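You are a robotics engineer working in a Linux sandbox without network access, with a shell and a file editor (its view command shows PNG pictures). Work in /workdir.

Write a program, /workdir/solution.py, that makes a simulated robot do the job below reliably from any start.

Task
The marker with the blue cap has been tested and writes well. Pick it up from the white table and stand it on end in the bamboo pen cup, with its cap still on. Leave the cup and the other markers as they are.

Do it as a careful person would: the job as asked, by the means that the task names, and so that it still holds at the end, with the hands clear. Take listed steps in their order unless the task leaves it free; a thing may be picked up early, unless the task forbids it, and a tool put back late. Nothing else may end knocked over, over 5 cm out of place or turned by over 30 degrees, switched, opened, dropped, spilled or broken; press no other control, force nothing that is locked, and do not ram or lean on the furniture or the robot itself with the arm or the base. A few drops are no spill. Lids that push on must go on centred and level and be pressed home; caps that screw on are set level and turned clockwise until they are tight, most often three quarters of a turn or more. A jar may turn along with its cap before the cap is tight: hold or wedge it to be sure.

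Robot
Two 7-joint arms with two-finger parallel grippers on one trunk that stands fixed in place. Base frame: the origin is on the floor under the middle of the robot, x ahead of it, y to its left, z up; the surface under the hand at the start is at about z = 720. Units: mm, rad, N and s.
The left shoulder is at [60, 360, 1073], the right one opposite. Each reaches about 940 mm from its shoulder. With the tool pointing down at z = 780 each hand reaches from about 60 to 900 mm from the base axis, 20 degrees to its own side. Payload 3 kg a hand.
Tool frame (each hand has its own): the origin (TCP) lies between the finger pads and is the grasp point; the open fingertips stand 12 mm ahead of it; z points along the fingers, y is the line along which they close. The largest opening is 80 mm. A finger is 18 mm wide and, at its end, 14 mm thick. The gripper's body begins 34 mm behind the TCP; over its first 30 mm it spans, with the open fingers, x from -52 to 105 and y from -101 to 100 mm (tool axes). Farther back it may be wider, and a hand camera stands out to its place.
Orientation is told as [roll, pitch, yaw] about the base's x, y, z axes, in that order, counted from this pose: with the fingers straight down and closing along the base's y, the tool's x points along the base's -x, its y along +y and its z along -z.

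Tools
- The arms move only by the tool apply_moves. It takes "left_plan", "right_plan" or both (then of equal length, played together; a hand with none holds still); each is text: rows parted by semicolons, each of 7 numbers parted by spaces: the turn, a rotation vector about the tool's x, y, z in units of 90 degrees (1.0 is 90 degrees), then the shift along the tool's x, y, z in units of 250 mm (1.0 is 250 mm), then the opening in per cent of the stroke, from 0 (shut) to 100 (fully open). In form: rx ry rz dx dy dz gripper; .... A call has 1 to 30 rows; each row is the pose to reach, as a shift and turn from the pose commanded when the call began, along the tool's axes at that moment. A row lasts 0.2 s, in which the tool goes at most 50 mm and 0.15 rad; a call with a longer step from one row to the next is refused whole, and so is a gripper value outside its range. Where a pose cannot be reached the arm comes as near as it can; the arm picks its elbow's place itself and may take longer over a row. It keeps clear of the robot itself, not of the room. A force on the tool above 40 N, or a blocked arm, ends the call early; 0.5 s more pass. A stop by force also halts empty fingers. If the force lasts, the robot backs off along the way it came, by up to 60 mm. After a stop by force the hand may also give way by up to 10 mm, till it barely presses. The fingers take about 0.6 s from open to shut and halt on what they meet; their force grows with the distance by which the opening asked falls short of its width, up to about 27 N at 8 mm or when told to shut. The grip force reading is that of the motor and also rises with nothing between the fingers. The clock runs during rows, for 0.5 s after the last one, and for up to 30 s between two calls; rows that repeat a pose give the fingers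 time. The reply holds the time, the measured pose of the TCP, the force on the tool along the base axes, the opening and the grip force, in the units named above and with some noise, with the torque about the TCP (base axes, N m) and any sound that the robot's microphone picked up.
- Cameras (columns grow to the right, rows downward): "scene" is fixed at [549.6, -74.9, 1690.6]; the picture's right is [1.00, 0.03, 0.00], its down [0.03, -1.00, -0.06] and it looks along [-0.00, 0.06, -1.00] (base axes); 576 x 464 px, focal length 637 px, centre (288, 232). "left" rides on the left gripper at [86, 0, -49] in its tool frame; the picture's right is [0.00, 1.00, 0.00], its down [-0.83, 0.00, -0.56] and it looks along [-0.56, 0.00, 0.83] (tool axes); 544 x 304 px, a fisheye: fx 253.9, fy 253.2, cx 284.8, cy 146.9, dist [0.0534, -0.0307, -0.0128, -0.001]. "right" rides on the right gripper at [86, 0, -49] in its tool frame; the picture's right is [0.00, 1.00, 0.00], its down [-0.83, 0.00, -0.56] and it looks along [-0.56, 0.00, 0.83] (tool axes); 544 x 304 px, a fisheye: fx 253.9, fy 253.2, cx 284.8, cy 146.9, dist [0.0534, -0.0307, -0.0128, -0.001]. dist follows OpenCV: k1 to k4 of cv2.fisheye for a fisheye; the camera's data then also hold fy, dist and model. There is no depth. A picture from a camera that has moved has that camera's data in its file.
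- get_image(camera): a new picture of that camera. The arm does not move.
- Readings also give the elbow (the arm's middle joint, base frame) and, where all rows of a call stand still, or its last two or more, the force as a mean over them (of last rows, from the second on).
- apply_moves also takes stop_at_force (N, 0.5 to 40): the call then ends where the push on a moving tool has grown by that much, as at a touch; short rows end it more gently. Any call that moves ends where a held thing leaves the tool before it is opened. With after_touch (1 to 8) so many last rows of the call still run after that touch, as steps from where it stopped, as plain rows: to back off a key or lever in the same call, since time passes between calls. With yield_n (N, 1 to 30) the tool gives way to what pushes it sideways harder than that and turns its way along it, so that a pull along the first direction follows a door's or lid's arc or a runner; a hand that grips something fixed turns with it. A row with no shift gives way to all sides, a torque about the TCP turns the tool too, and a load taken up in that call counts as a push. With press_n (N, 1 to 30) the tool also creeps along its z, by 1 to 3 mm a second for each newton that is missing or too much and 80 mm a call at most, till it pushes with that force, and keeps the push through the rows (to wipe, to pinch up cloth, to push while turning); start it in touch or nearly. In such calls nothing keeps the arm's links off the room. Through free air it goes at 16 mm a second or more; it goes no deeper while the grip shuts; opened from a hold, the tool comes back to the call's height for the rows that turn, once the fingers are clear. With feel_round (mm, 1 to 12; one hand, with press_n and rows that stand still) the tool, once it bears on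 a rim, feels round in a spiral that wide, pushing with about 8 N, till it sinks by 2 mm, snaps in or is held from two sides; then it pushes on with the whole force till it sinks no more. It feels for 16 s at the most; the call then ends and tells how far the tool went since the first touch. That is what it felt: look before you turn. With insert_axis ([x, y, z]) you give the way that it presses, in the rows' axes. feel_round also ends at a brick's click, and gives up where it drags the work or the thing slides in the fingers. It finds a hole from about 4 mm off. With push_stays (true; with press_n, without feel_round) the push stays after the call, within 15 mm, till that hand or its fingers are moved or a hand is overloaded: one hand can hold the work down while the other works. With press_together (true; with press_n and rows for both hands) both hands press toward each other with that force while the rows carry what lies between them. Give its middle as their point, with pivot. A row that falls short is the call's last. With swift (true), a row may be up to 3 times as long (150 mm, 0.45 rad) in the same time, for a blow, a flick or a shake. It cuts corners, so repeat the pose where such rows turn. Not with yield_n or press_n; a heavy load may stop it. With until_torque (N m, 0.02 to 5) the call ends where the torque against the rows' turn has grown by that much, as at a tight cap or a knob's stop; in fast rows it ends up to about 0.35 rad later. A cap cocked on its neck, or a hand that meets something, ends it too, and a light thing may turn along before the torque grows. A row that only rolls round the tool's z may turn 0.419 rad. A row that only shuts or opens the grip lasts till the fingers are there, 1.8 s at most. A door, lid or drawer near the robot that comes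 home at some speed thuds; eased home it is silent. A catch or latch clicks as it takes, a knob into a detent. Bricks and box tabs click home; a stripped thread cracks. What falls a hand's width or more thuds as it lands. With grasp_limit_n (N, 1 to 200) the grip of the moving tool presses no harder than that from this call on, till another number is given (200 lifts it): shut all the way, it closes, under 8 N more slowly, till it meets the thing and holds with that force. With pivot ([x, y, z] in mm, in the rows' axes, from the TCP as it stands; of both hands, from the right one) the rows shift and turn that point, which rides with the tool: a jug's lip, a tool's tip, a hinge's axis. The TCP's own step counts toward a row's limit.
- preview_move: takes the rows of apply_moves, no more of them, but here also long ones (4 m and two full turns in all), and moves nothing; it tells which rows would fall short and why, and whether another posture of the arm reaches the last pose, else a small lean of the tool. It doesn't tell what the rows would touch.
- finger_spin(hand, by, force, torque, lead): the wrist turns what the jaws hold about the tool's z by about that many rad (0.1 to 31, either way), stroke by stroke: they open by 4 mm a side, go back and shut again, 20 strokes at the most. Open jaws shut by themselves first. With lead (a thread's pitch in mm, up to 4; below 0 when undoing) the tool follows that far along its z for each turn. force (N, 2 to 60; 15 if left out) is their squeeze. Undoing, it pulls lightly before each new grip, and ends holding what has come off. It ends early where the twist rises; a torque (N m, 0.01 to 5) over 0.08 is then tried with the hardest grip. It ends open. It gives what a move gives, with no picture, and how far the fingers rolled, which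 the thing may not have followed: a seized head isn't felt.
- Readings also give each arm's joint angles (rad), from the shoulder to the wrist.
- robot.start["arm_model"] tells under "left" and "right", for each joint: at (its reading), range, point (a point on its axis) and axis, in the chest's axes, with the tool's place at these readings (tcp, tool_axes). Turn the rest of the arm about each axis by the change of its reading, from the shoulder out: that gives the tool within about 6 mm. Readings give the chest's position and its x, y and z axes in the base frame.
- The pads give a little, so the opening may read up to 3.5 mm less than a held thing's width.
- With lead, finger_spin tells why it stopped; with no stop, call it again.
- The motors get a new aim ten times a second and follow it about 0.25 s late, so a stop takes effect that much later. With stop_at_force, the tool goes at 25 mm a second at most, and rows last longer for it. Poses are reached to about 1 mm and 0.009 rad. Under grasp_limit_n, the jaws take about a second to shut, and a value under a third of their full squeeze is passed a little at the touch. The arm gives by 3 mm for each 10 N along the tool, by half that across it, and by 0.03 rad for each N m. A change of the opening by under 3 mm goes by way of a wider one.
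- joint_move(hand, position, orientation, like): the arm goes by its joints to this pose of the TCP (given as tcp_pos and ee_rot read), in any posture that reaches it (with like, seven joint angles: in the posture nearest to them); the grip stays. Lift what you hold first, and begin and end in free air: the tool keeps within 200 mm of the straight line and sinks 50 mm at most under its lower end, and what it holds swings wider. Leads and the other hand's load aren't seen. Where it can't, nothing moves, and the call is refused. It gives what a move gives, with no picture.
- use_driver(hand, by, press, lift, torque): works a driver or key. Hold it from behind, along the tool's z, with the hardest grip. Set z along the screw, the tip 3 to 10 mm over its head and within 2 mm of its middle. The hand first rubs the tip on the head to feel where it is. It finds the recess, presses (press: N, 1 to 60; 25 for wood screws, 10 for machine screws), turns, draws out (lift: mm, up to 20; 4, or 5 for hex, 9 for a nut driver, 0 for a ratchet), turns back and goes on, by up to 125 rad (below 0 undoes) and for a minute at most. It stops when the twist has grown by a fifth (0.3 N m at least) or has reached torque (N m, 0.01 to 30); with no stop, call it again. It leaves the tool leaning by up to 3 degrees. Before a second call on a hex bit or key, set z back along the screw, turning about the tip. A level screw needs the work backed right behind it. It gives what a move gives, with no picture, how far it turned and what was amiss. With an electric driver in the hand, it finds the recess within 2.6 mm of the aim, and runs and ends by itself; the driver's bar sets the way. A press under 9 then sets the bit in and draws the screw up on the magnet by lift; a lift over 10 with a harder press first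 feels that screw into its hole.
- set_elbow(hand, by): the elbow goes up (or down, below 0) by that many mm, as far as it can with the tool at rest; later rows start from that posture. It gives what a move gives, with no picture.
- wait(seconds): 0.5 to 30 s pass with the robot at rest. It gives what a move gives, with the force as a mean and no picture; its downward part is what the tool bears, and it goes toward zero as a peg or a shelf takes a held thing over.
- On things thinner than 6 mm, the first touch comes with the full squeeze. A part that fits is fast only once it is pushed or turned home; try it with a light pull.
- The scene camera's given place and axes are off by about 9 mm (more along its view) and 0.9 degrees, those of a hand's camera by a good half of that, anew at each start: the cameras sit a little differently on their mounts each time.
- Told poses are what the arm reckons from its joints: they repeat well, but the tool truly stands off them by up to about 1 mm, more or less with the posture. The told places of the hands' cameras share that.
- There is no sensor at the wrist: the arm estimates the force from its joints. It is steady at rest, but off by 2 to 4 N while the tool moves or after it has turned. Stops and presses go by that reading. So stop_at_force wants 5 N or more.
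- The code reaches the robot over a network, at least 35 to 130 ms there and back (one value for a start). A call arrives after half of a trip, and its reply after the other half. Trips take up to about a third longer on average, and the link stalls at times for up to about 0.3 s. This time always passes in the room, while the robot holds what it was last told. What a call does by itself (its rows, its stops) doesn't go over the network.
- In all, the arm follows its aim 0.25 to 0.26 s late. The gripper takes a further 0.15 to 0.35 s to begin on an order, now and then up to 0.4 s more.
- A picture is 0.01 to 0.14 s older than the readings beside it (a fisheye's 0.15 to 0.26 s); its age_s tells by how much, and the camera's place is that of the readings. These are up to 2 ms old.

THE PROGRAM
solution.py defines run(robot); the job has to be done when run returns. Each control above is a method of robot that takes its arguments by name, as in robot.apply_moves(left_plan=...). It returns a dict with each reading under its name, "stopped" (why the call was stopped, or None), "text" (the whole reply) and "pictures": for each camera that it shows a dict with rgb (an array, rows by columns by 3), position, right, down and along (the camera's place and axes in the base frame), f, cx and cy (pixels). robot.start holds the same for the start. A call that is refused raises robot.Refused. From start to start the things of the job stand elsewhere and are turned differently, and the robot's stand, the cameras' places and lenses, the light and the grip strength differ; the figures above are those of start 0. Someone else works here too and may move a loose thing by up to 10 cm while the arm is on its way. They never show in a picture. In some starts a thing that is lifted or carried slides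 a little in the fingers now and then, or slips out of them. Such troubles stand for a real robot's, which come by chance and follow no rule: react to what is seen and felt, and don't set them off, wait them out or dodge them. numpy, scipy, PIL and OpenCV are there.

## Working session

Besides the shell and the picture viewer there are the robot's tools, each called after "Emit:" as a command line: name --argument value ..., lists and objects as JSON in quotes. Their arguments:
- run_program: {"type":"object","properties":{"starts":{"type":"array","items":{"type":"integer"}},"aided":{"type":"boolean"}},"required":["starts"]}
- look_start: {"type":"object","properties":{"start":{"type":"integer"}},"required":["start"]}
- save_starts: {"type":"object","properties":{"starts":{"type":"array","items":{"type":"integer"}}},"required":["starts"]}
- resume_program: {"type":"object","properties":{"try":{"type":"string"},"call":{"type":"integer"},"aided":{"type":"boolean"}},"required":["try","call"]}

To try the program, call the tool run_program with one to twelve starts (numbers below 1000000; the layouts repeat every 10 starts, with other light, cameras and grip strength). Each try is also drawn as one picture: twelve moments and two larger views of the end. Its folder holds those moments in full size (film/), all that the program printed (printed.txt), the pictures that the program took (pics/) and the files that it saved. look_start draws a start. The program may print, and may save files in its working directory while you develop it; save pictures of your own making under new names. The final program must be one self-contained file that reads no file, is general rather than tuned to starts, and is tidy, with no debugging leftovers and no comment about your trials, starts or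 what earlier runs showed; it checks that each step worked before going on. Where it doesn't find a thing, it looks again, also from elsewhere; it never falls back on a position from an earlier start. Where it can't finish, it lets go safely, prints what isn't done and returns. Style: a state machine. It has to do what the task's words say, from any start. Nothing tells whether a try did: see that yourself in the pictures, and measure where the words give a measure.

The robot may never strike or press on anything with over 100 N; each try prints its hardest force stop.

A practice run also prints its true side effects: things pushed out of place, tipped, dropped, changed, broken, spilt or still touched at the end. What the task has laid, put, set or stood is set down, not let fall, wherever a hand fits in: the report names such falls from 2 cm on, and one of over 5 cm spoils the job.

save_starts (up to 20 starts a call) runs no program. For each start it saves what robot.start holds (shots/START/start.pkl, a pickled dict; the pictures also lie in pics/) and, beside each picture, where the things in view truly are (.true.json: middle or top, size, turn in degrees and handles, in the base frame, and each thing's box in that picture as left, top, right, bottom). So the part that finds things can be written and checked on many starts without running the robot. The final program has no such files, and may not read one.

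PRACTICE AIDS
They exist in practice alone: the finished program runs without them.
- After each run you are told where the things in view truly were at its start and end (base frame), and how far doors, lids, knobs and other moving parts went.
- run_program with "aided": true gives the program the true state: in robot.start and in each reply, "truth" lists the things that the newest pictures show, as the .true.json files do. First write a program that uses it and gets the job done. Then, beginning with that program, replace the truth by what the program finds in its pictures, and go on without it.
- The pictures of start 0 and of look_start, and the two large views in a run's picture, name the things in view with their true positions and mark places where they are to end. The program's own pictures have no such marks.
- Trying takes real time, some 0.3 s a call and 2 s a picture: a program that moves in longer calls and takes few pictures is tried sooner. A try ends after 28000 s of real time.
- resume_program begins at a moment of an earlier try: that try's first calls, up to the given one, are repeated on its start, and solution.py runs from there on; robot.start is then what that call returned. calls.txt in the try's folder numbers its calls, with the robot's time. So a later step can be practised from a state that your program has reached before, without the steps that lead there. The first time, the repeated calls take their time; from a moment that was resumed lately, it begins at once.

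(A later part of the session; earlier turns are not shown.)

View /tmp/m0.png

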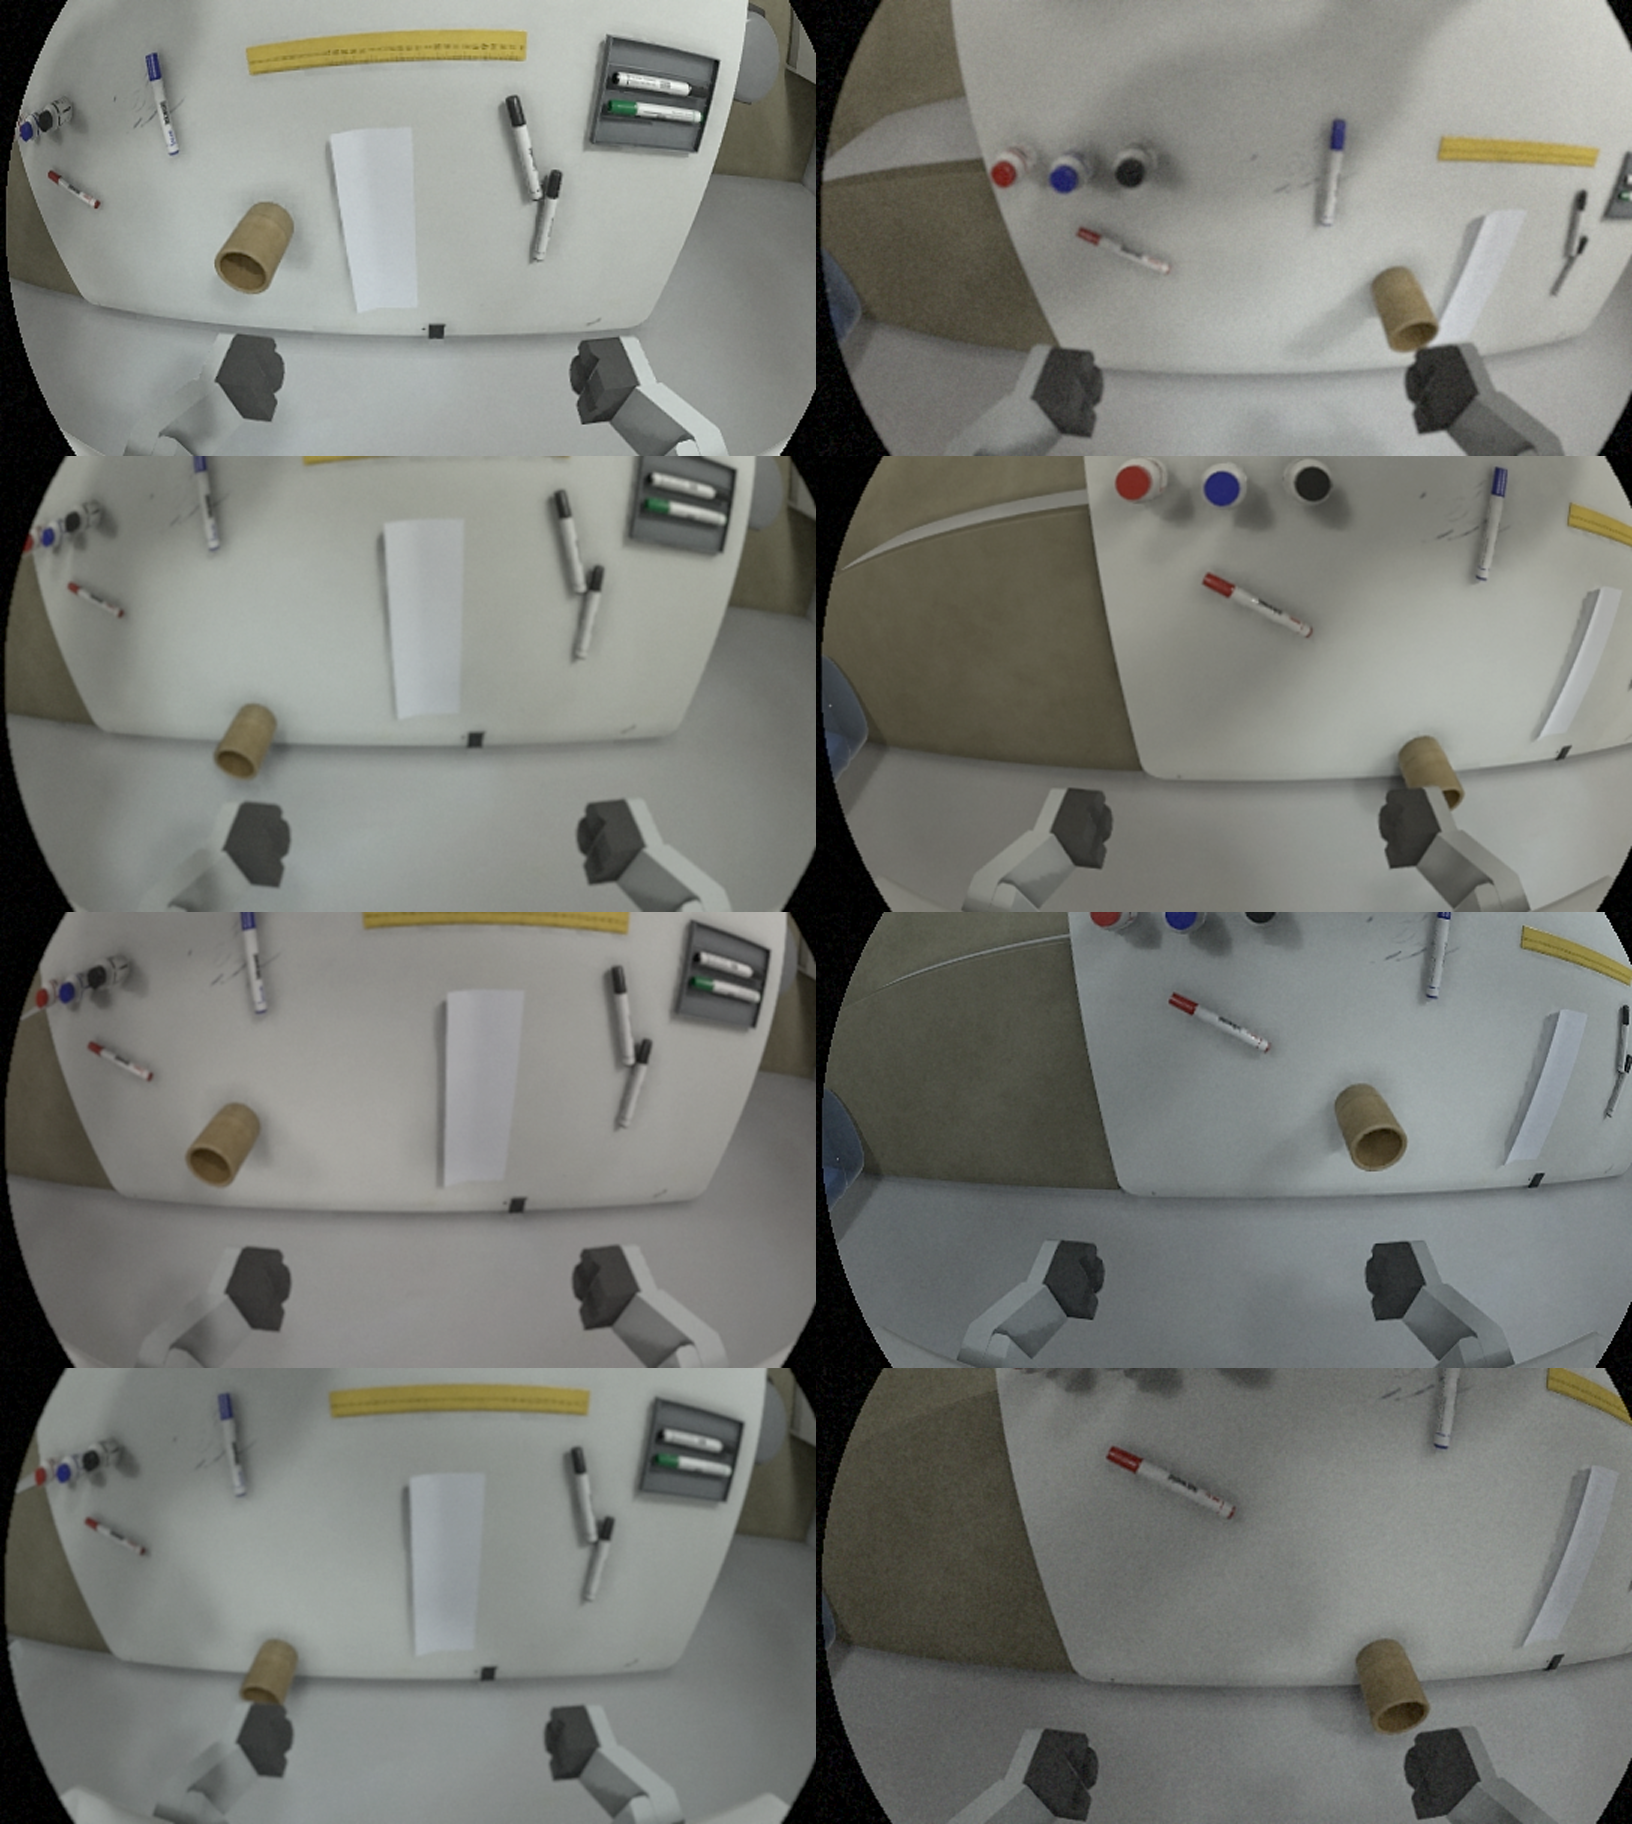

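Emit:
look_start --start 5

```text
time_s: 0.0
left_tcp_pos: [580.7, 280.0, 1135.8]
left_ee_rot: [0.0, 0.0, -0.002]
left_ft_force: [0.0, 0.0, 0.0]
left_wrist_torque: [0.0, 0.0, 0.0]
left_opening: 79.9
left_gripper_force: 0.1
left_joint angles: [0.093, -0.103, 0.058, 2.021, 0.005, 1.223, 0.147]
left_elbow: [109.0, 350.8, 1395.9]
right_tcp_pos: [562.0, -284.7, 1072.3]
right_ee_rot: [0.0, 0.0, 0.0]
right_ft_force: [0.0, 0.0, 0.0]
right_wrist_torque: [0.0, 0.0, 0.0]
right_opening: 79.9
right_gripper_force: 0.1
right_joint angles: [0.093, -0.119, 0.054, 2.204, 0.009, 1.056, 0.143]
right_elbow: [103.9, -351.1, 1397.0]
chest position: [0.0, 0.1, 1073.1]
chest axes: [[1.0, 0.0, 0.0], [0.0, 1.0, 0.0], [0.0, 0.0, 1.0]]
pictures: runs/002_start5/pics/000_scene.png, runs/002_start5/pics/000_right.png, runs/002_start5/pics/000_left.png
```

```bash
cd /workdir; mkdir -p dev; cat > solution.py <<'E'
import numpy as np, cv2, time
from scipy.spatial.transform import Rotation as Rot
R0=np.diag([-1.,1,-1]); UP=np.array([0,0,1.])
def pose(r,h): return np.array(r[h+'_tcp_pos'],float), Rot.from_euler('xyz',r[h+'_ee_rot']).as_matrix()@R0
def row(p0,R_0,p,R,g):
    v=Rot.from_matrix(R_0.T@R).as_rotvec()/(np.pi/2); d=R_0.T@(p-p0)/250
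    return ' '.join('%.5f'%x for x in [*v,*d])+' %.1f'%g
def interp(p0,Ra,p,R,step=40,turn=0.13):
    v=Rot.from_matrix(Ra.T@R).as_rotvec()
    n=int(max(1,np.ceil(np.linalg.norm(p-p0)/step),np.ceil(np.linalg.norm(v)/turn)))
    return [(p0+(p-p0)*k/n,Ra@Rot.from_rotvec(v*k/n).as_matrix()) for k in range(1,n+1)]
def frame(az,lean,cam_up):
    # tool z points toward azimuth az, lean from straight down
    d=np.array([np.cos(az),np.sin(az),0]); z=d*np.sin(lean)-UP*np.cos(lean); x=d*np.cos(lean)+UP*np.sin(lean)
    if not cam_up: x=-x
    return np.column_stack([x,np.cross(z,x),z])
class B:
    def __init__(s,robot): s.robot=robot; s.r=robot.start
    def go(s,h,wps,g,step=40,turn=.13,**kw):
        p,R=pose(s.r,h); pts=[]
        for q,Q in wps: pts+=interp(p,R,q,Q,step,turn); p,R=q,Q
        for i in range(0,len(pts),30):
            p,R=pose(s.r,h)
            s.r=s.robot.apply_moves(**{h+'_plan':';'.join(row(p,R,q,Q,g) for q,Q in pts[i:i+30])},**kw)
            p,R=pose(s.r,h); q,Q=pts[i:i+30][-1]
            print(h,'t',s.r['time_s'],'err',np.round(p-q,1),round(Rot.from_matrix(R.T@Q).magnitude(),3),s.r['stopped'],s.r[h+'_joint angles'],s.r[h+'_ft_force'],s.r[h+'_opening'],s.r[h+'_gripper_force'],list(s.r.get('pictures',{})))
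            if s.r['stopped']: break
def run(robot):
    b=B(robot); T=robot.start['truth']; print(T if not isinstance(T,list) else T[:2])
    cup=np.array([893.,-9,720]); mk=np.array([534.,0,728]); u=np.array([1.,0,0])
    h='right'; lean=np.radians(33)
    Rg=frame(0,lean,True); pg=mk-u*52; pg[2]=736.5
    Rf=frame(0,np.pi/2-lean,False)
    p,R=pose(b.r,h)
    for sgn in (1,-1):
        mid=Rot.from_rotvec(UP*sgn*np.pi/2).as_matrix()@R0
        w=[(p,mid),(pg+UP*120,Rg),(pg,Rg)]
        r=robot.preview_move(**{h+'_plan':';'.join(row(p,R,q,Q,100) for q,Q in w)})
        print(sgn,{k:v for k,v in r.items() if k not in('pictures',)})
    pl,Rl=pose(b.r,'left')
    b.go('left',[(np.array([560,400,1050.]),Rl)],100)
    print(b.r['text'])
    mid=Rot.from_rotvec(UP*np.pi/2).as_matrix()@R0
    b.go(h,[(np.array([520,-150,1000.]),mid),(pg+UP*120,Rg)],60)
    r=robot.get_image(camera=h); print(r.keys(), r['text'])
    robot.get_image(camera='scene')
    b.go(h,[(pg+UP*20,Rg)],60)
    robot.get_image(camera=h)
    b.go(h,[(pg-UP*10,Rg)],60,step=5,stop_at_force=6)
    print(b.r['text']); p,R=pose(b.r,h)
    b.go(h,[(p+UP*2,Rg)],60)
    p,R=pose(b.r,h)
    b.go(h,[(p,R)],0); print(b.r['text'])
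    robot.get_image(camera=h)
    b.go(h,[(p+UP*60,Rg)],0)
    robot.get_image(camera=h)
    for sgn in (1,-1):
        p,R=pose(b.r,h)
        mid=frame(0,np.pi/4,True)@Rot.from_rotvec([0,0,sgn*np.pi/2]).as_matrix()
        w=[(p+UP*100,mid),(cup+[-100,0,250],Rf),(cup+[0,0,250],Rf),(cup+[0,0,130],Rf)]
        r=robot.preview_move(**{h+'_plan':';'.join(row(p,R,q,Q,0) for q,Q in w)})
        print(sgn,r['text'])
E
```

```text
(no output)
```

Emit:
run_program --starts '[5]' --aided true

```text
start 5: the program ran to its end; ended at 15 s after 16 calls; force stops 0; side effects: marker blue/cap is still touched; picture: runs/003_start5/film.png
truly, at the start (base frame, mm): marker middle [534.0, 0.0, 728.0], turned -90.0 degrees; pen cup middle [893.0, -9.0, 773.0], turned -101.0 degrees; refill pot cap middle [510.0, -305.0, 772.0], turned -16.0 degrees; refill pot cap middle [505.0, -225.0, 772.0], turned -2.0 degrees; refill pot cap middle [500.0, -385.0, 772.0], turned -32.0 degrees; ink refill pot middle [510.0, -305.0, 748.0], turned -16.0 degrees; ink refill pot middle [505.0, -225.0, 748.0], turned -2.0 degrees; marker cap middle [619.0, -315.0, 729.0], turned -30.0 degrees; ink refill pot middle [500.0, -385.0, 748.0], turned -32.0 degrees; marker middle [647.0, -267.0, 728.0], turned -30.0 degrees; ruler middle [488.0, 290.0, 721.0], turned -88.0 degrees; marker cap middle [556.0, 439.0, 729.0], turned -70.0 degrees; paper strip middle [731.0, 276.0, 724.0], its own corners [[582.0, 322.0, 720.0], [583.0, 229.0, 738.0], [880.0, 232.0, 733.0], [879.0, 326.0, 720.0]], 100% lying open; marker middle [608.0, 458.0, 728.0], turned -70.0 degrees
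truly, at the end (base frame, mm): marker middle [534.0, 1.0, 788.0], turned -90.0 degrees; pen cup middle [893.0, -9.0, 773.0], turned -101.0 degrees; marker cap middle [479.0, 0.0, 789.0], turned -90.0 degrees; refill pot cap middle [505.0, -225.0, 772.0], turned -2.0 degrees; ink refill pot middle [505.0, -225.0, 748.0], turned -2.0 degrees; ruler middle [488.0, 290.0, 721.0], turned -88.0 degrees; refill pot cap middle [510.0, -305.0, 772.0], turned -16.0 degrees; ink refill pot middle [510.0, -305.0, 748.0], turned -16.0 degrees; marker middle [647.0, -267.0, 728.0], turned -30.0 degrees; marker cap middle [556.0, 439.0, 729.0], turned -70.0 degrees; marker middle [608.0, 458.0, 728.0], turned -70.0 degrees; marker cap middle [649.0, 500.0, 729.0], turned -90.0 degrees; marker cap middle [619.0, -315.0, 729.0], turned -30.0 degrees; marker cap middle [541.0, 568.0, 732.0], turned 2.0 degrees; marker middle [704.0, 500.0, 728.0], turned -90.0 degrees; paper strip middle [731.0, 276.0, 724.0], its own corners [[582.0, 322.0, 720.0], [583.0, 229.0, 738.0], [880.0, 232.0, 733.0], [879.0, 326.0, 720.0]], 100% lying open
, 0.1, 2.7] 47.9 0.1 []
right t 11.4 err [-0.2 -0.2  8.4] 0.004 stopped in row 7 (right hand): the force on the tool changed by as much as was asked; the commanded pose now lies on the row's line, as far along as the tool got [0.586, 0.658, 0.11, 2.121, -1.838, 0.421, -0.728] [-0.2, -1.1, 0.1] 47.9 0.1 []
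time_s: 11.4
left_tcp_pos: [559.2, 400.2, 1049.4]
left_ee_rot: [0.0, 0.0, -0.002]
left_ft_force: [0.2, -1.4, 0.8]
left_wrist_torque: [0.27, 0.13, 0.03]
left_opening: 79.9
left_gripper_force: 0.0
left_joint angles: [-0.01, -0.113, -0.068, 2.26, -0.01, 0.997, -0.073]
left_elbow: [106.1, 366.0, 1395.9]
right_tcp_pos: [481.8, -0.2, 734.9]
right_ee_rot: [0.0, 0.576, -3.138]
right_ft_force: [-0.2, -1.1, 0.1]
right_wrist_torque: [0.0, -0.01, 0.23]
right_opening: 47.9
right_gripper_force: 0.1
right_joint angles: [0.586, 0.658, 0.11, 2.121, -1.838, 0.421, -0.728]
right_elbow: [269.9, -210.1, 1272.9]
right joints allow a turn about the tool's z of: [3.316, -2.967]
chest position: [0.0, 0.1, 1073.1]
chest axes: [[1.0, 0.0, 0.0], [0.0, 1.0, 0.0], [0.0, 0.0, 1.0]]
stopped in row 7 (right hand): the force on the tool changed by as much as was asked; the commanded pose now lies on the row's line, as far along as the tool got
right t 12.2 err [-0.1  0.2  0.3] 0.004 None [0.586, 0.653, 0.11, 2.124, -1.833, 0.421, -0.733] [0.2, -1.1, -0.9] 47.9 0.0 []
right t 13.9 err [ 0.1 -0.2 -0.1] 0.006 None [0.586, 0.653, 0.11, 2.124, -1.826, 0.424, -0.733] [0.5, -0.4, -0.5] 16.0 29.8 []
time_s: 13.9
left_tcp_pos: [559.3, 400.2, 1049.4]
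left_ee_rot: [0.0, 0.0, -0.002]
left_ft_force: [0.3, -2.0, 0.7]
left_mean force: [0.37, -1.74, 0.84]
left_wrist_torque: [0.31, 0.2, -0.06]
left_opening: 79.9
left_gripper_force: 0.1
left_joint angles: [-0.01, -0.113, -0.068, 2.26, -0.01, 0.997, -0.073]
left_elbow: [106.1, 366.0, 1395.9]
right_tcp_pos: [481.8, -0.2, 737.1]
right_ee_rot: [0.002, 0.578, 3.14]
right_ft_force: [0.5, -0.4, -0.5]
right_mean force: [0.36, -0.63, -0.65]
right_wrist_torque: [-0.11, 0.1, 0.01]
right_opening: 16.0
right_gripper_force: 29.8
right_joint angles: [0.586, 0.653, 0.11, 2.124, -1.826, 0.424, -0.733]
right_elbow: [269.0, -210.0, 1273.9]
right joints allow a turn about the tool's z of: [3.316, -2.967]
chest position: [0.0, 0.1, 1073.1]
chest axes: [[1.0, 0.0, 0.0], [0.0, 1.0, 0.0], [0.0, 0.0, 1.0]]
right t 15.0 err [ 0.1  0.  -0.3] 0.002 None [0.571, 0.492, 0.12, 2.215, -1.669, 0.401, -0.897] [-0.3, -1.3, -1.4] 16.0 30.1 []
1 every row is in reach
-1 every row is in reach
```

```bash
cd /workdir/runs/003_start5; ls . pics; cat calls.txt | cut -c1-150; head -c 2500 printed.txt; grep "^right t\|^left t" printed.txt | cut -c1-200
```

```text
.:
calls.txt
film
film.png
pics
printed.txt
solution.py

pics:
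000_left.json
000_left.png
000_right.json
000_right.png
000_scene.json
000_scene.png
006_right.json
006_right.png
007_scene.json
007_scene.png
009_right.json
009_right.png
014_right.json
014_right.png
016_right.json
016_right.png
1 0.1 s preview_move
2 0.2 s preview_move
3 1.6 s apply_moves
4 7.6 s apply_moves
5 7.7 s get_image
6 7.8 s get_image
7 9.2 s apply_moves
8 9.4 s get_image
9 11.4 s apply_moves
10 12.2 s apply_moves
11 13.9 s apply_moves
12 14.0 s get_image
13 15.0 s apply_moves
14 15.2 s get_image
15 15.3 s preview_move
16 15.4 s preview_move
[{'name': 'marker', 'centre': [534.0, 0.0, 728.0], 'size': [16.0, 16.0, 132.0], 'yaw': -90.0, 'tilt': 90, 'foot_top_z': [720.0, 737.0]}, {'name': 'pen cup', 'centre': [893.0, -9.0, 773.0], 'size': [74.0, 74.0, 107.0], 'yaw': -101.0, 'tilt': 0, 'foot_top_z': [720.0, 827.0]}]
1 {'stopped': None, 'text': 'every row is in reach', 'every row is in reach': '', 'truth': [{'name': 'marker', 'centre': [534.0, 0.0, 728.0], 'size': [16.0, 16.0, 132.0], 'yaw': -90.0, 'tilt': 90, 'foot_top_z': [720.0, 737.0]}, {'name': 'pen cup', 'centre': [893.0, -9.0, 773.0], 'size': [74.0, 74.0, 107.0], 'yaw': -101.0, 'tilt': 0, 'foot_top_z': [720.0, 827.0]}, {'name': 'refill pot cap', 'centre': [510.0, -305.0, 772.0], 'size': [32.0, 32.0, 13.0], 'yaw': -16.0, 'tilt': 0, 'foot_top_z': [765.0, 779.0]}, {'name': 'refill pot cap', 'centre': [505.0, -225.0, 772.0], 'size': [32.0, 32.0, 13.0], 'yaw': -2.0, 'tilt': 0, 'foot_top_z': [765.0, 779.0]}, {'name': 'refill pot cap', 'centre': [500.0, -385.0, 772.0], 'size': [32.0, 32.0, 13.0], 'yaw': -32.0, 'tilt': 0, 'foot_top_z': [765.0, 779.0]}, {'name': 'ink refill pot', 'centre': [510.0, -305.0, 748.0], 'size': [44.0, 44.0, 56.0], 'yaw': -16.0, 'tilt': 0, 'foot_top_z': [720.0, 776.0]}, {'name': 'ink refill pot',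 'centre': [505.0, -225.0, 748.0], 'size': [44.0, 44.0, 56.0], 'yaw': -2.0, 'tilt': 0, 'foot_top_z': [720.0, 776.0]}, {'name': 'marker cap', 'centre': [619.0, -315.0, 729.0], 'size': [17.0, 17.0, 34.0], 'yaw': -30.0, 'tilt': 90, 'foot_top_z': [720.0, 738.0]}, {'name': 'ink refill pot', 'centre': [500.0, -385.0, 748.0], 'size': [44.0, 44.0, 56.0], 'yaw': -32.0, 'tilt': 0, 'foot_top_z': [720.0, 776.0]}, {'name': 'marker', 'centre': [647.0, -267.0, 728.0], 'size': [16.0, 16.0, 132.0], 'yaw': -30.0, 'tilt': 90, 'foot_top_z': [720.0, 737.0]}, {'name': 'ruler', 'centre': [488.0, 290.0, 721.0], 'size': [312.0, 34.0, 3.0], 'yaw': -88.0, 'tilt': 0, 'foot_top_z': [720.0, 723.0]}, {'name': 'marker cap', 'centre': [556.0, 439.0, 729.0], 'size': [17.0, 17.0, 34.0], 'yaw': -70.0, 'tilt': 90, 'foot_top_z': [720.0, 738.0]}, {'name': 'paper strip', 'centre': [731.0, 276.0, 724.0], 'corners': [[880.0, 232.0, 733.0], [879.0, 326.0, 720.0], [582.0, 322.0, 720.0], [583.0, 229.0, 738.0]], 'top_z': 738.0, 'own_corners': [[582.0, 322.0, 720.0], [583.0, 229.0, 738.0], [880.0, 232.0, 733.0], [879.0, 326.0, 720.0]], 'lies_open': 1.0}, {'name': 'marker', 'centre': [608.0, 458.0, 728.0], 'size': [16.0, 16.0, 132.0], 'yaw': -70.0, 'tilt': 90, 'foot_top_z': [720.0,left t 1.6 err [-1.2 -0.2  0.1] 0.002 None [-0.01, -0.115, -0.068, 2.26, -0.007, 0.997, -0.077] [-0.3, -0.3, 1.3] 79.9 0.0 []
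right t 7.6 err [ 0.1  0.6 -0.1] 0.004 None [0.548, 0.339, 0.147, 2.29, -1.477, 0.4, -1.096] [3.1, 0.4, 2.2] 47.9 0.0 []
right t 9.2 err [-0.7 -0.7  0. ] 0.007 None [0.581, 0.6, 0.112, 2.155, -1.77, 0.408, -0.792] [3.6, 0.1, 2.7] 47.9 0.1 []
right t 11.4 err [-0.2 -0.2  8.4] 0.004 stopped in row 7 (right hand): the force on the tool changed by as much as was asked; the commanded pose now lies on the row's line, as far along as the tool go
right t 12.2 err [-0.1  0.2  0.3] 0.004 None [0.586, 0.653, 0.11, 2.124, -1.833, 0.421, -0.733] [0.2, -1.1, -0.9] 47.9 0.0 []
right t 13.9 err [ 0.1 -0.2 -0.1] 0.006 None [0.586, 0.653, 0.11, 2.124, -1.826, 0.424, -0.733] [0.5, -0.4, -0.5] 16.0 29.8 []
right t 15.0 err [ 0.1  0.  -0.3] 0.002 None [0.571, 0.492, 0.12, 2.215, -1.669, 0.401, -0.897] [-0.3, -1.3, -1.4] 16.0 30.1 []
```

View /workdir/runs/003_start5/film.png

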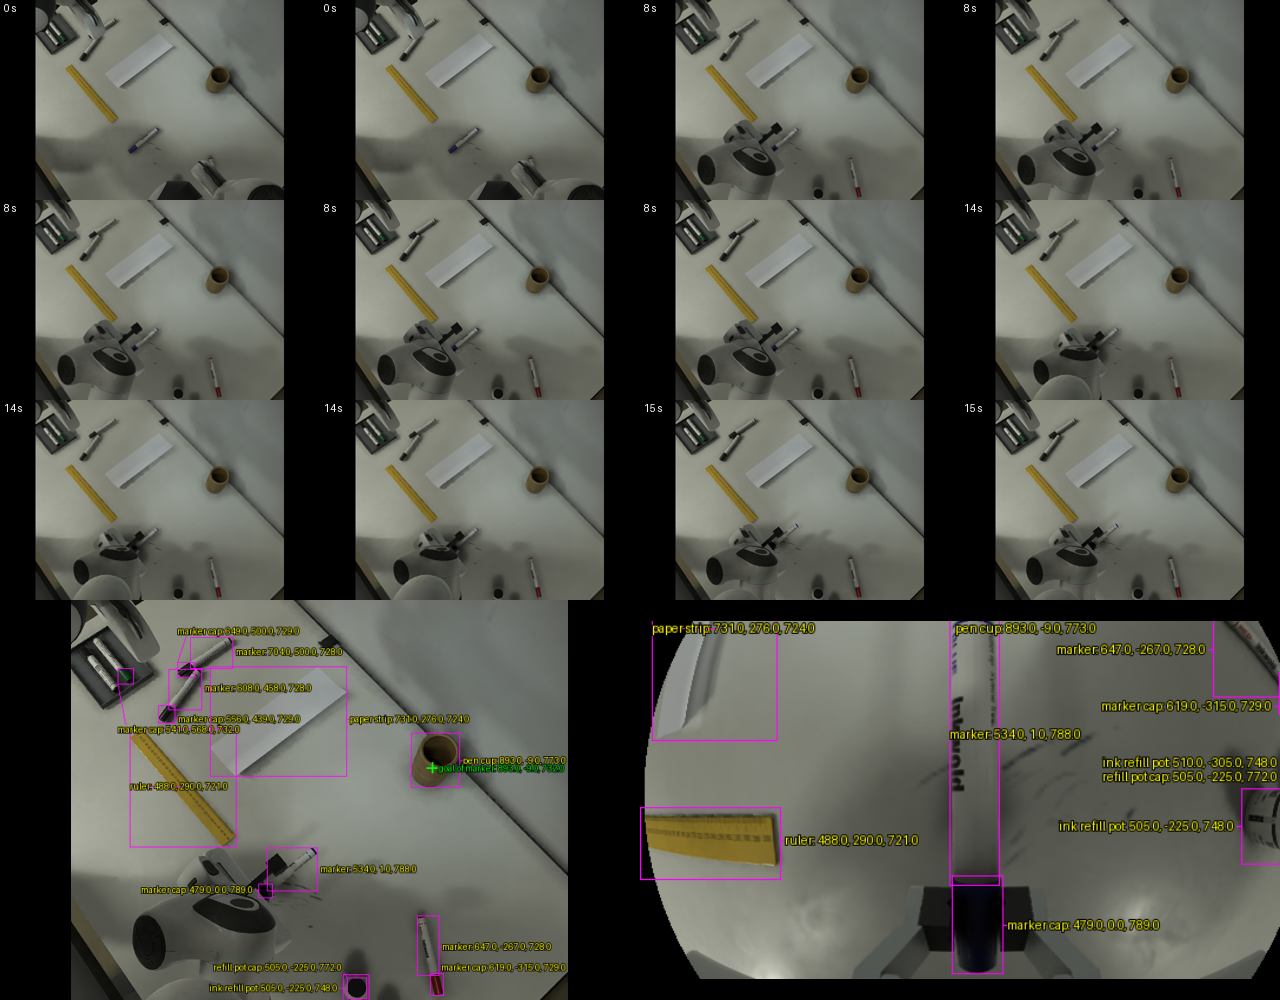

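```bash
cd /workdir; cat > dev/sheet.py <<'E'
import sys, cv2, numpy as np
def sheet(files,out,cols=2,scale=1.5,gamma=.65):
    ims=[]
    for f in files:
        im=cv2.imread(f) if isinstance(f,str) else f
        im=(255*(im/255.)**gamma).astype(np.uint8)
        W,H=int(544*scale),int(304*scale); k=min(W/im.shape[1],H/im.shape[0])
        im=cv2.resize(im,None,fx=k,fy=k,interpolation=cv2.INTER_CUBIC); c=np.zeros((H,W,3),np.uint8); c[:im.shape[0],:im.shape[1]]=im[:H,:W]
        if isinstance(f,str): cv2.putText(c,'/'.join(f.split('/')[-3::2]),(5,15),0,.45,(0,255,255),1)
        ims.append(c)
    while len(ims)%cols: ims.append(ims[0]*0)
    cv2.imwrite(out,np.vstack([np.hstack(ims[i:i+cols]) for i in range(0,len(ims),cols)]))
if __name__=='__main__':
    sheet(sys.argv[3:],'/tmp/s.png',int(sys.argv[1]),float(sys.argv[2]))
E
python3 dev/sheet.py 2 1.4 runs/003_start5/pics/0{06,09,14,16}_right.png
```

```text
(no output)
```

View /tmp/s.png

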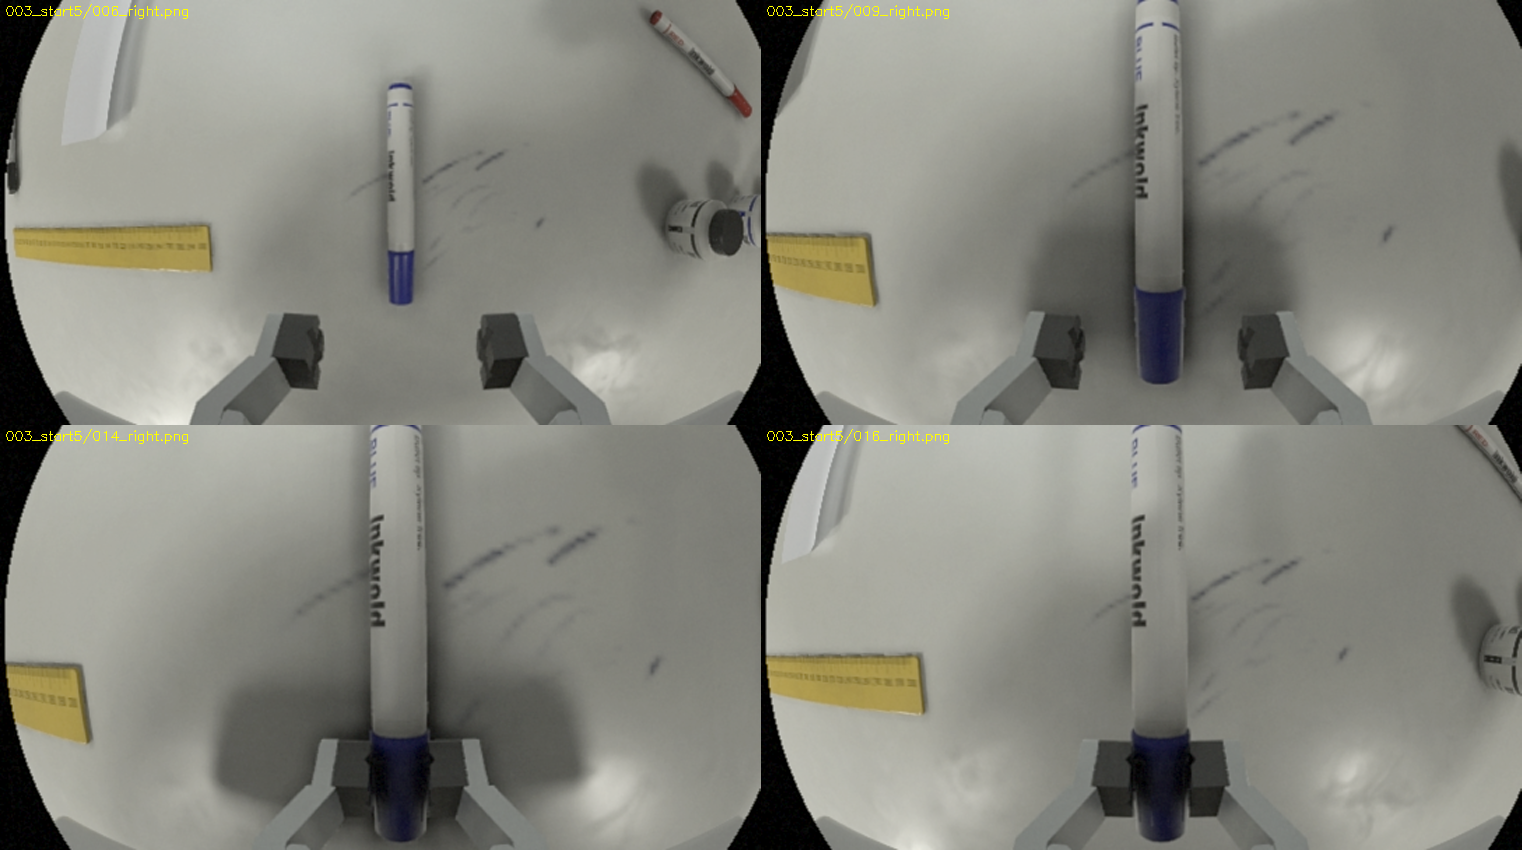

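```bash
cd /workdir; cat > solution.py <<'E'
import numpy as np, cv2, time, pickle
from scipy.spatial.transform import Rotation as Rot
R0=np.diag([-1.,1,-1]); UP=np.array([0,0,1.])
def pose(r,h): return np.array(r[h+'_tcp_pos'],float), Rot.from_euler('xyz',r[h+'_ee_rot']).as_matrix()@R0
def row(p0,R_0,p,R,g):
    v=Rot.from_matrix(R_0.T@R).as_rotvec()/(np.pi/2); d=R_0.T@(p-p0)/250
    return ' '.join('%.5f'%x for x in [*v,*d])+' %.1f'%g
def interp(p0,Ra,p,R,step=40,turn=0.13):
    v=Rot.from_matrix(Ra.T@R).as_rotvec()
    n=int(max(1,np.ceil(np.linalg.norm(p-p0)/step),np.ceil(np.linalg.norm(v)/turn)))
    return [(p0+(p-p0)*k/n,Ra@Rot.from_rotvec(v*k/n).as_matrix()) for k in range(1,n+1)]
def frame(az,lean,roll):
    return Rot.from_euler('ZY',[az,-lean]).as_matrix()@R0@Rot.from_rotvec([0,0,roll]).as_matrix()
def heading(a): return np.array([np.cos(a),np.sin(a),0])
class B:
    def __init__(s,robot): s.robot=robot; s.r=robot.start; s.log=[]; s.mk=None; s.cup=None; s.truth(robot.start)
    def truth(s,r):
        T=r['truth']; ms=[t for t in T if t['name']=='marker']
        ref=np.array([560,0,728]) if s.mk is None else np.array(s.mk['centre'])
        if s.mk is not None and getattr(s,'held',None): ref=pose(s.r,s.held)[0]
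        if ms:
            m=min(ms,key=lambda t:np.linalg.norm(t['centre']-ref))
            if np.linalg.norm(m['centre']-ref)<170: s.mk=m
        for t in T:
            if t['name']=='pen cup': s.cup=np.array([*t['centre'][:2],720.])
    def look(s,tag,cams=('scene','left','right')):
        for c in cams:
            r=s.robot.get_image(camera=c); s.truth(r)
            s.log.append(dict(tag=tag,cam=c,pic=r['pictures'][c],truth=r['truth'],read={k:v for k,v in s.r.items() if k not in('pictures','truth')}))
        p,R=pose(s.r,s.h)
        print(tag,'marker',s.mk['centre'],s.mk['yaw'],s.mk['tilt'],'in tool',np.round(R.T@(s.mk['centre']-p),1),'cup',s.cup[:2],'open',s.r[s.h+'_opening'])
    def go(s,h,wps,g,step=40,turn=.13,**kw):
        p,R=pose(s.r,h); pts=[]
        for q,Q in wps: pts+=interp(p,R,q,Q,step,turn); p,R=q,Q
        for i in range(0,len(pts),30):
            p,R=pose(s.r,h)
            s.r=s.robot.apply_moves(**{h+'_plan':';'.join(row(p,R,q,Q,g) for q,Q in pts[i:i+30])},**kw)
            p,R=pose(s.r,h); q,Q=pts[i:i+30][-1]
            print('  ',h,'t',s.r['time_s'],'err',np.round(p-q,1),round(Rot.from_matrix(R.T@Q).magnitude(),3),s.r['stopped'],s.r[h+'_joint angles'],s.r[h+'_ft_force'],s.r[h+'_opening'],s.r[h+'_gripper_force'],s.r['text'].split('[0.0, 0.0, 1.0]]')[-1][-150:] if 'sound' in s.r['text'] or 'heard' in s.r['text'] else '')
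            if s.r['stopped']: break
    def preview(s,h,w):
        p,R=pose(s.r,h)
        return s.robot.preview_move(**{h+'_plan':';'.join(row(p,R,q,Q,100) for q,Q in w)})['text']
def run(robot):
    b=B(robot)
    try: job(b)
    finally: pickle.dump(b.log,open('log.pkl','wb'))
def job(b):
    mk=np.array(b.mk['centre']); cup=b.cup
    h,o,side=('right','left',1) if mk[1]+cup[1]<=0 else ('left','right',-1); b.h=h
    lean=np.radians(33)
    # observer
    az=-side*np.radians(70); Ro=frame(az,np.radians(15),0)
    po=cup-heading(az)*240+UP*270
    print('obs',b.preview(o,[(po,Ro)])); b.go(o,[(po,Ro)],100)
    b.look('watch')
    def grasp():
        a=np.radians(b.mk['yaw']+90); u=heading(a); pg=np.array(b.mk['centre'])-u*50; pg[2]=736.5
        return a,pg,frame(a,lean,np.pi)
    a,pg,Rg=grasp()
    p,R=pose(b.r,h)
    opts=[]
    for sgn in (1,-1):
        w=[((p+pg+UP*200)/2,frame(a/2,lean/2,sgn*np.pi/2)),(pg+UP*120,Rg)]
        t=b.preview(h,w+[(pg,Rg)]); print(sgn,t)
        if 'every row' in t: opts.append((sgn,w))
    sgn,w=opts[0]
    b.go(h,w,60)
    b.look('pre')
    a,pg,Rg=grasp()
    b.go(h,[(pg+UP*100,Rg),(pg+UP*35,Rg)],60)
    b.look('near',[h])
    a,pg,Rg=grasp()
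    b.go(h,[(pg+UP*25,Rg),(pg+UP*8,Rg)],60)
    b.go(h,[(pg-UP*8,Rg)],60,step=4,stop_at_force=6)
    p,R=pose(b.r,h); b.go(h,[(p+UP*1.5,Rg)],60)
    p,R=pose(b.r,h); b.go(h,[(p,R)],0); b.held=h
    b.look('shut',[h])
    b.go(h,[(p+UP*60,Rg)],0)
    b.look('lift')
    cup=b.cup; af=side*np.radians(10); Rf=frame(af,np.pi/2-lean,0)
    off=-heading(af)*8
    p,R=pose(b.r,h)
    stage=cup+off-heading(af)*130+UP*(107+20+116)
    w=[((p+stage)/2+UP*30,frame((a+af)/2,np.pi/4,sgn*np.pi/2)),(stage,Rf)]
    print(b.preview(h,w+[(cup+off+UP*243,Rf),(cup+off+UP*128,Rf)]))
    b.go(h,w,0)
    b.look('stage'); cup=b.cup
    b.go(h,[(cup+off+UP*243,Rf)],0)
    b.look('hover'); cup=b.cup
    if b.r[h+'_opening']<10: return
    b.go(h,[(cup+off+UP*243,Rf),(cup+off+UP*190,Rf)],0,step=10,stop_at_force=6)
    b.look('in')
    b.go(h,[(cup+off+UP*115,Rf)],0,step=5,stop_at_force=6)
    p,R=pose(b.r,h); print('touch z',p[2])
    b.look('down')
    b.go(h,[(p,R)],40); b.held=None
    b.look('open',[h,o])
    b.go(h,[(p-R[:,2]*60,R),(p-R[:,2]*150,R)],40,step=20)
    b.look('end')
E
```

```text
(no output)
```

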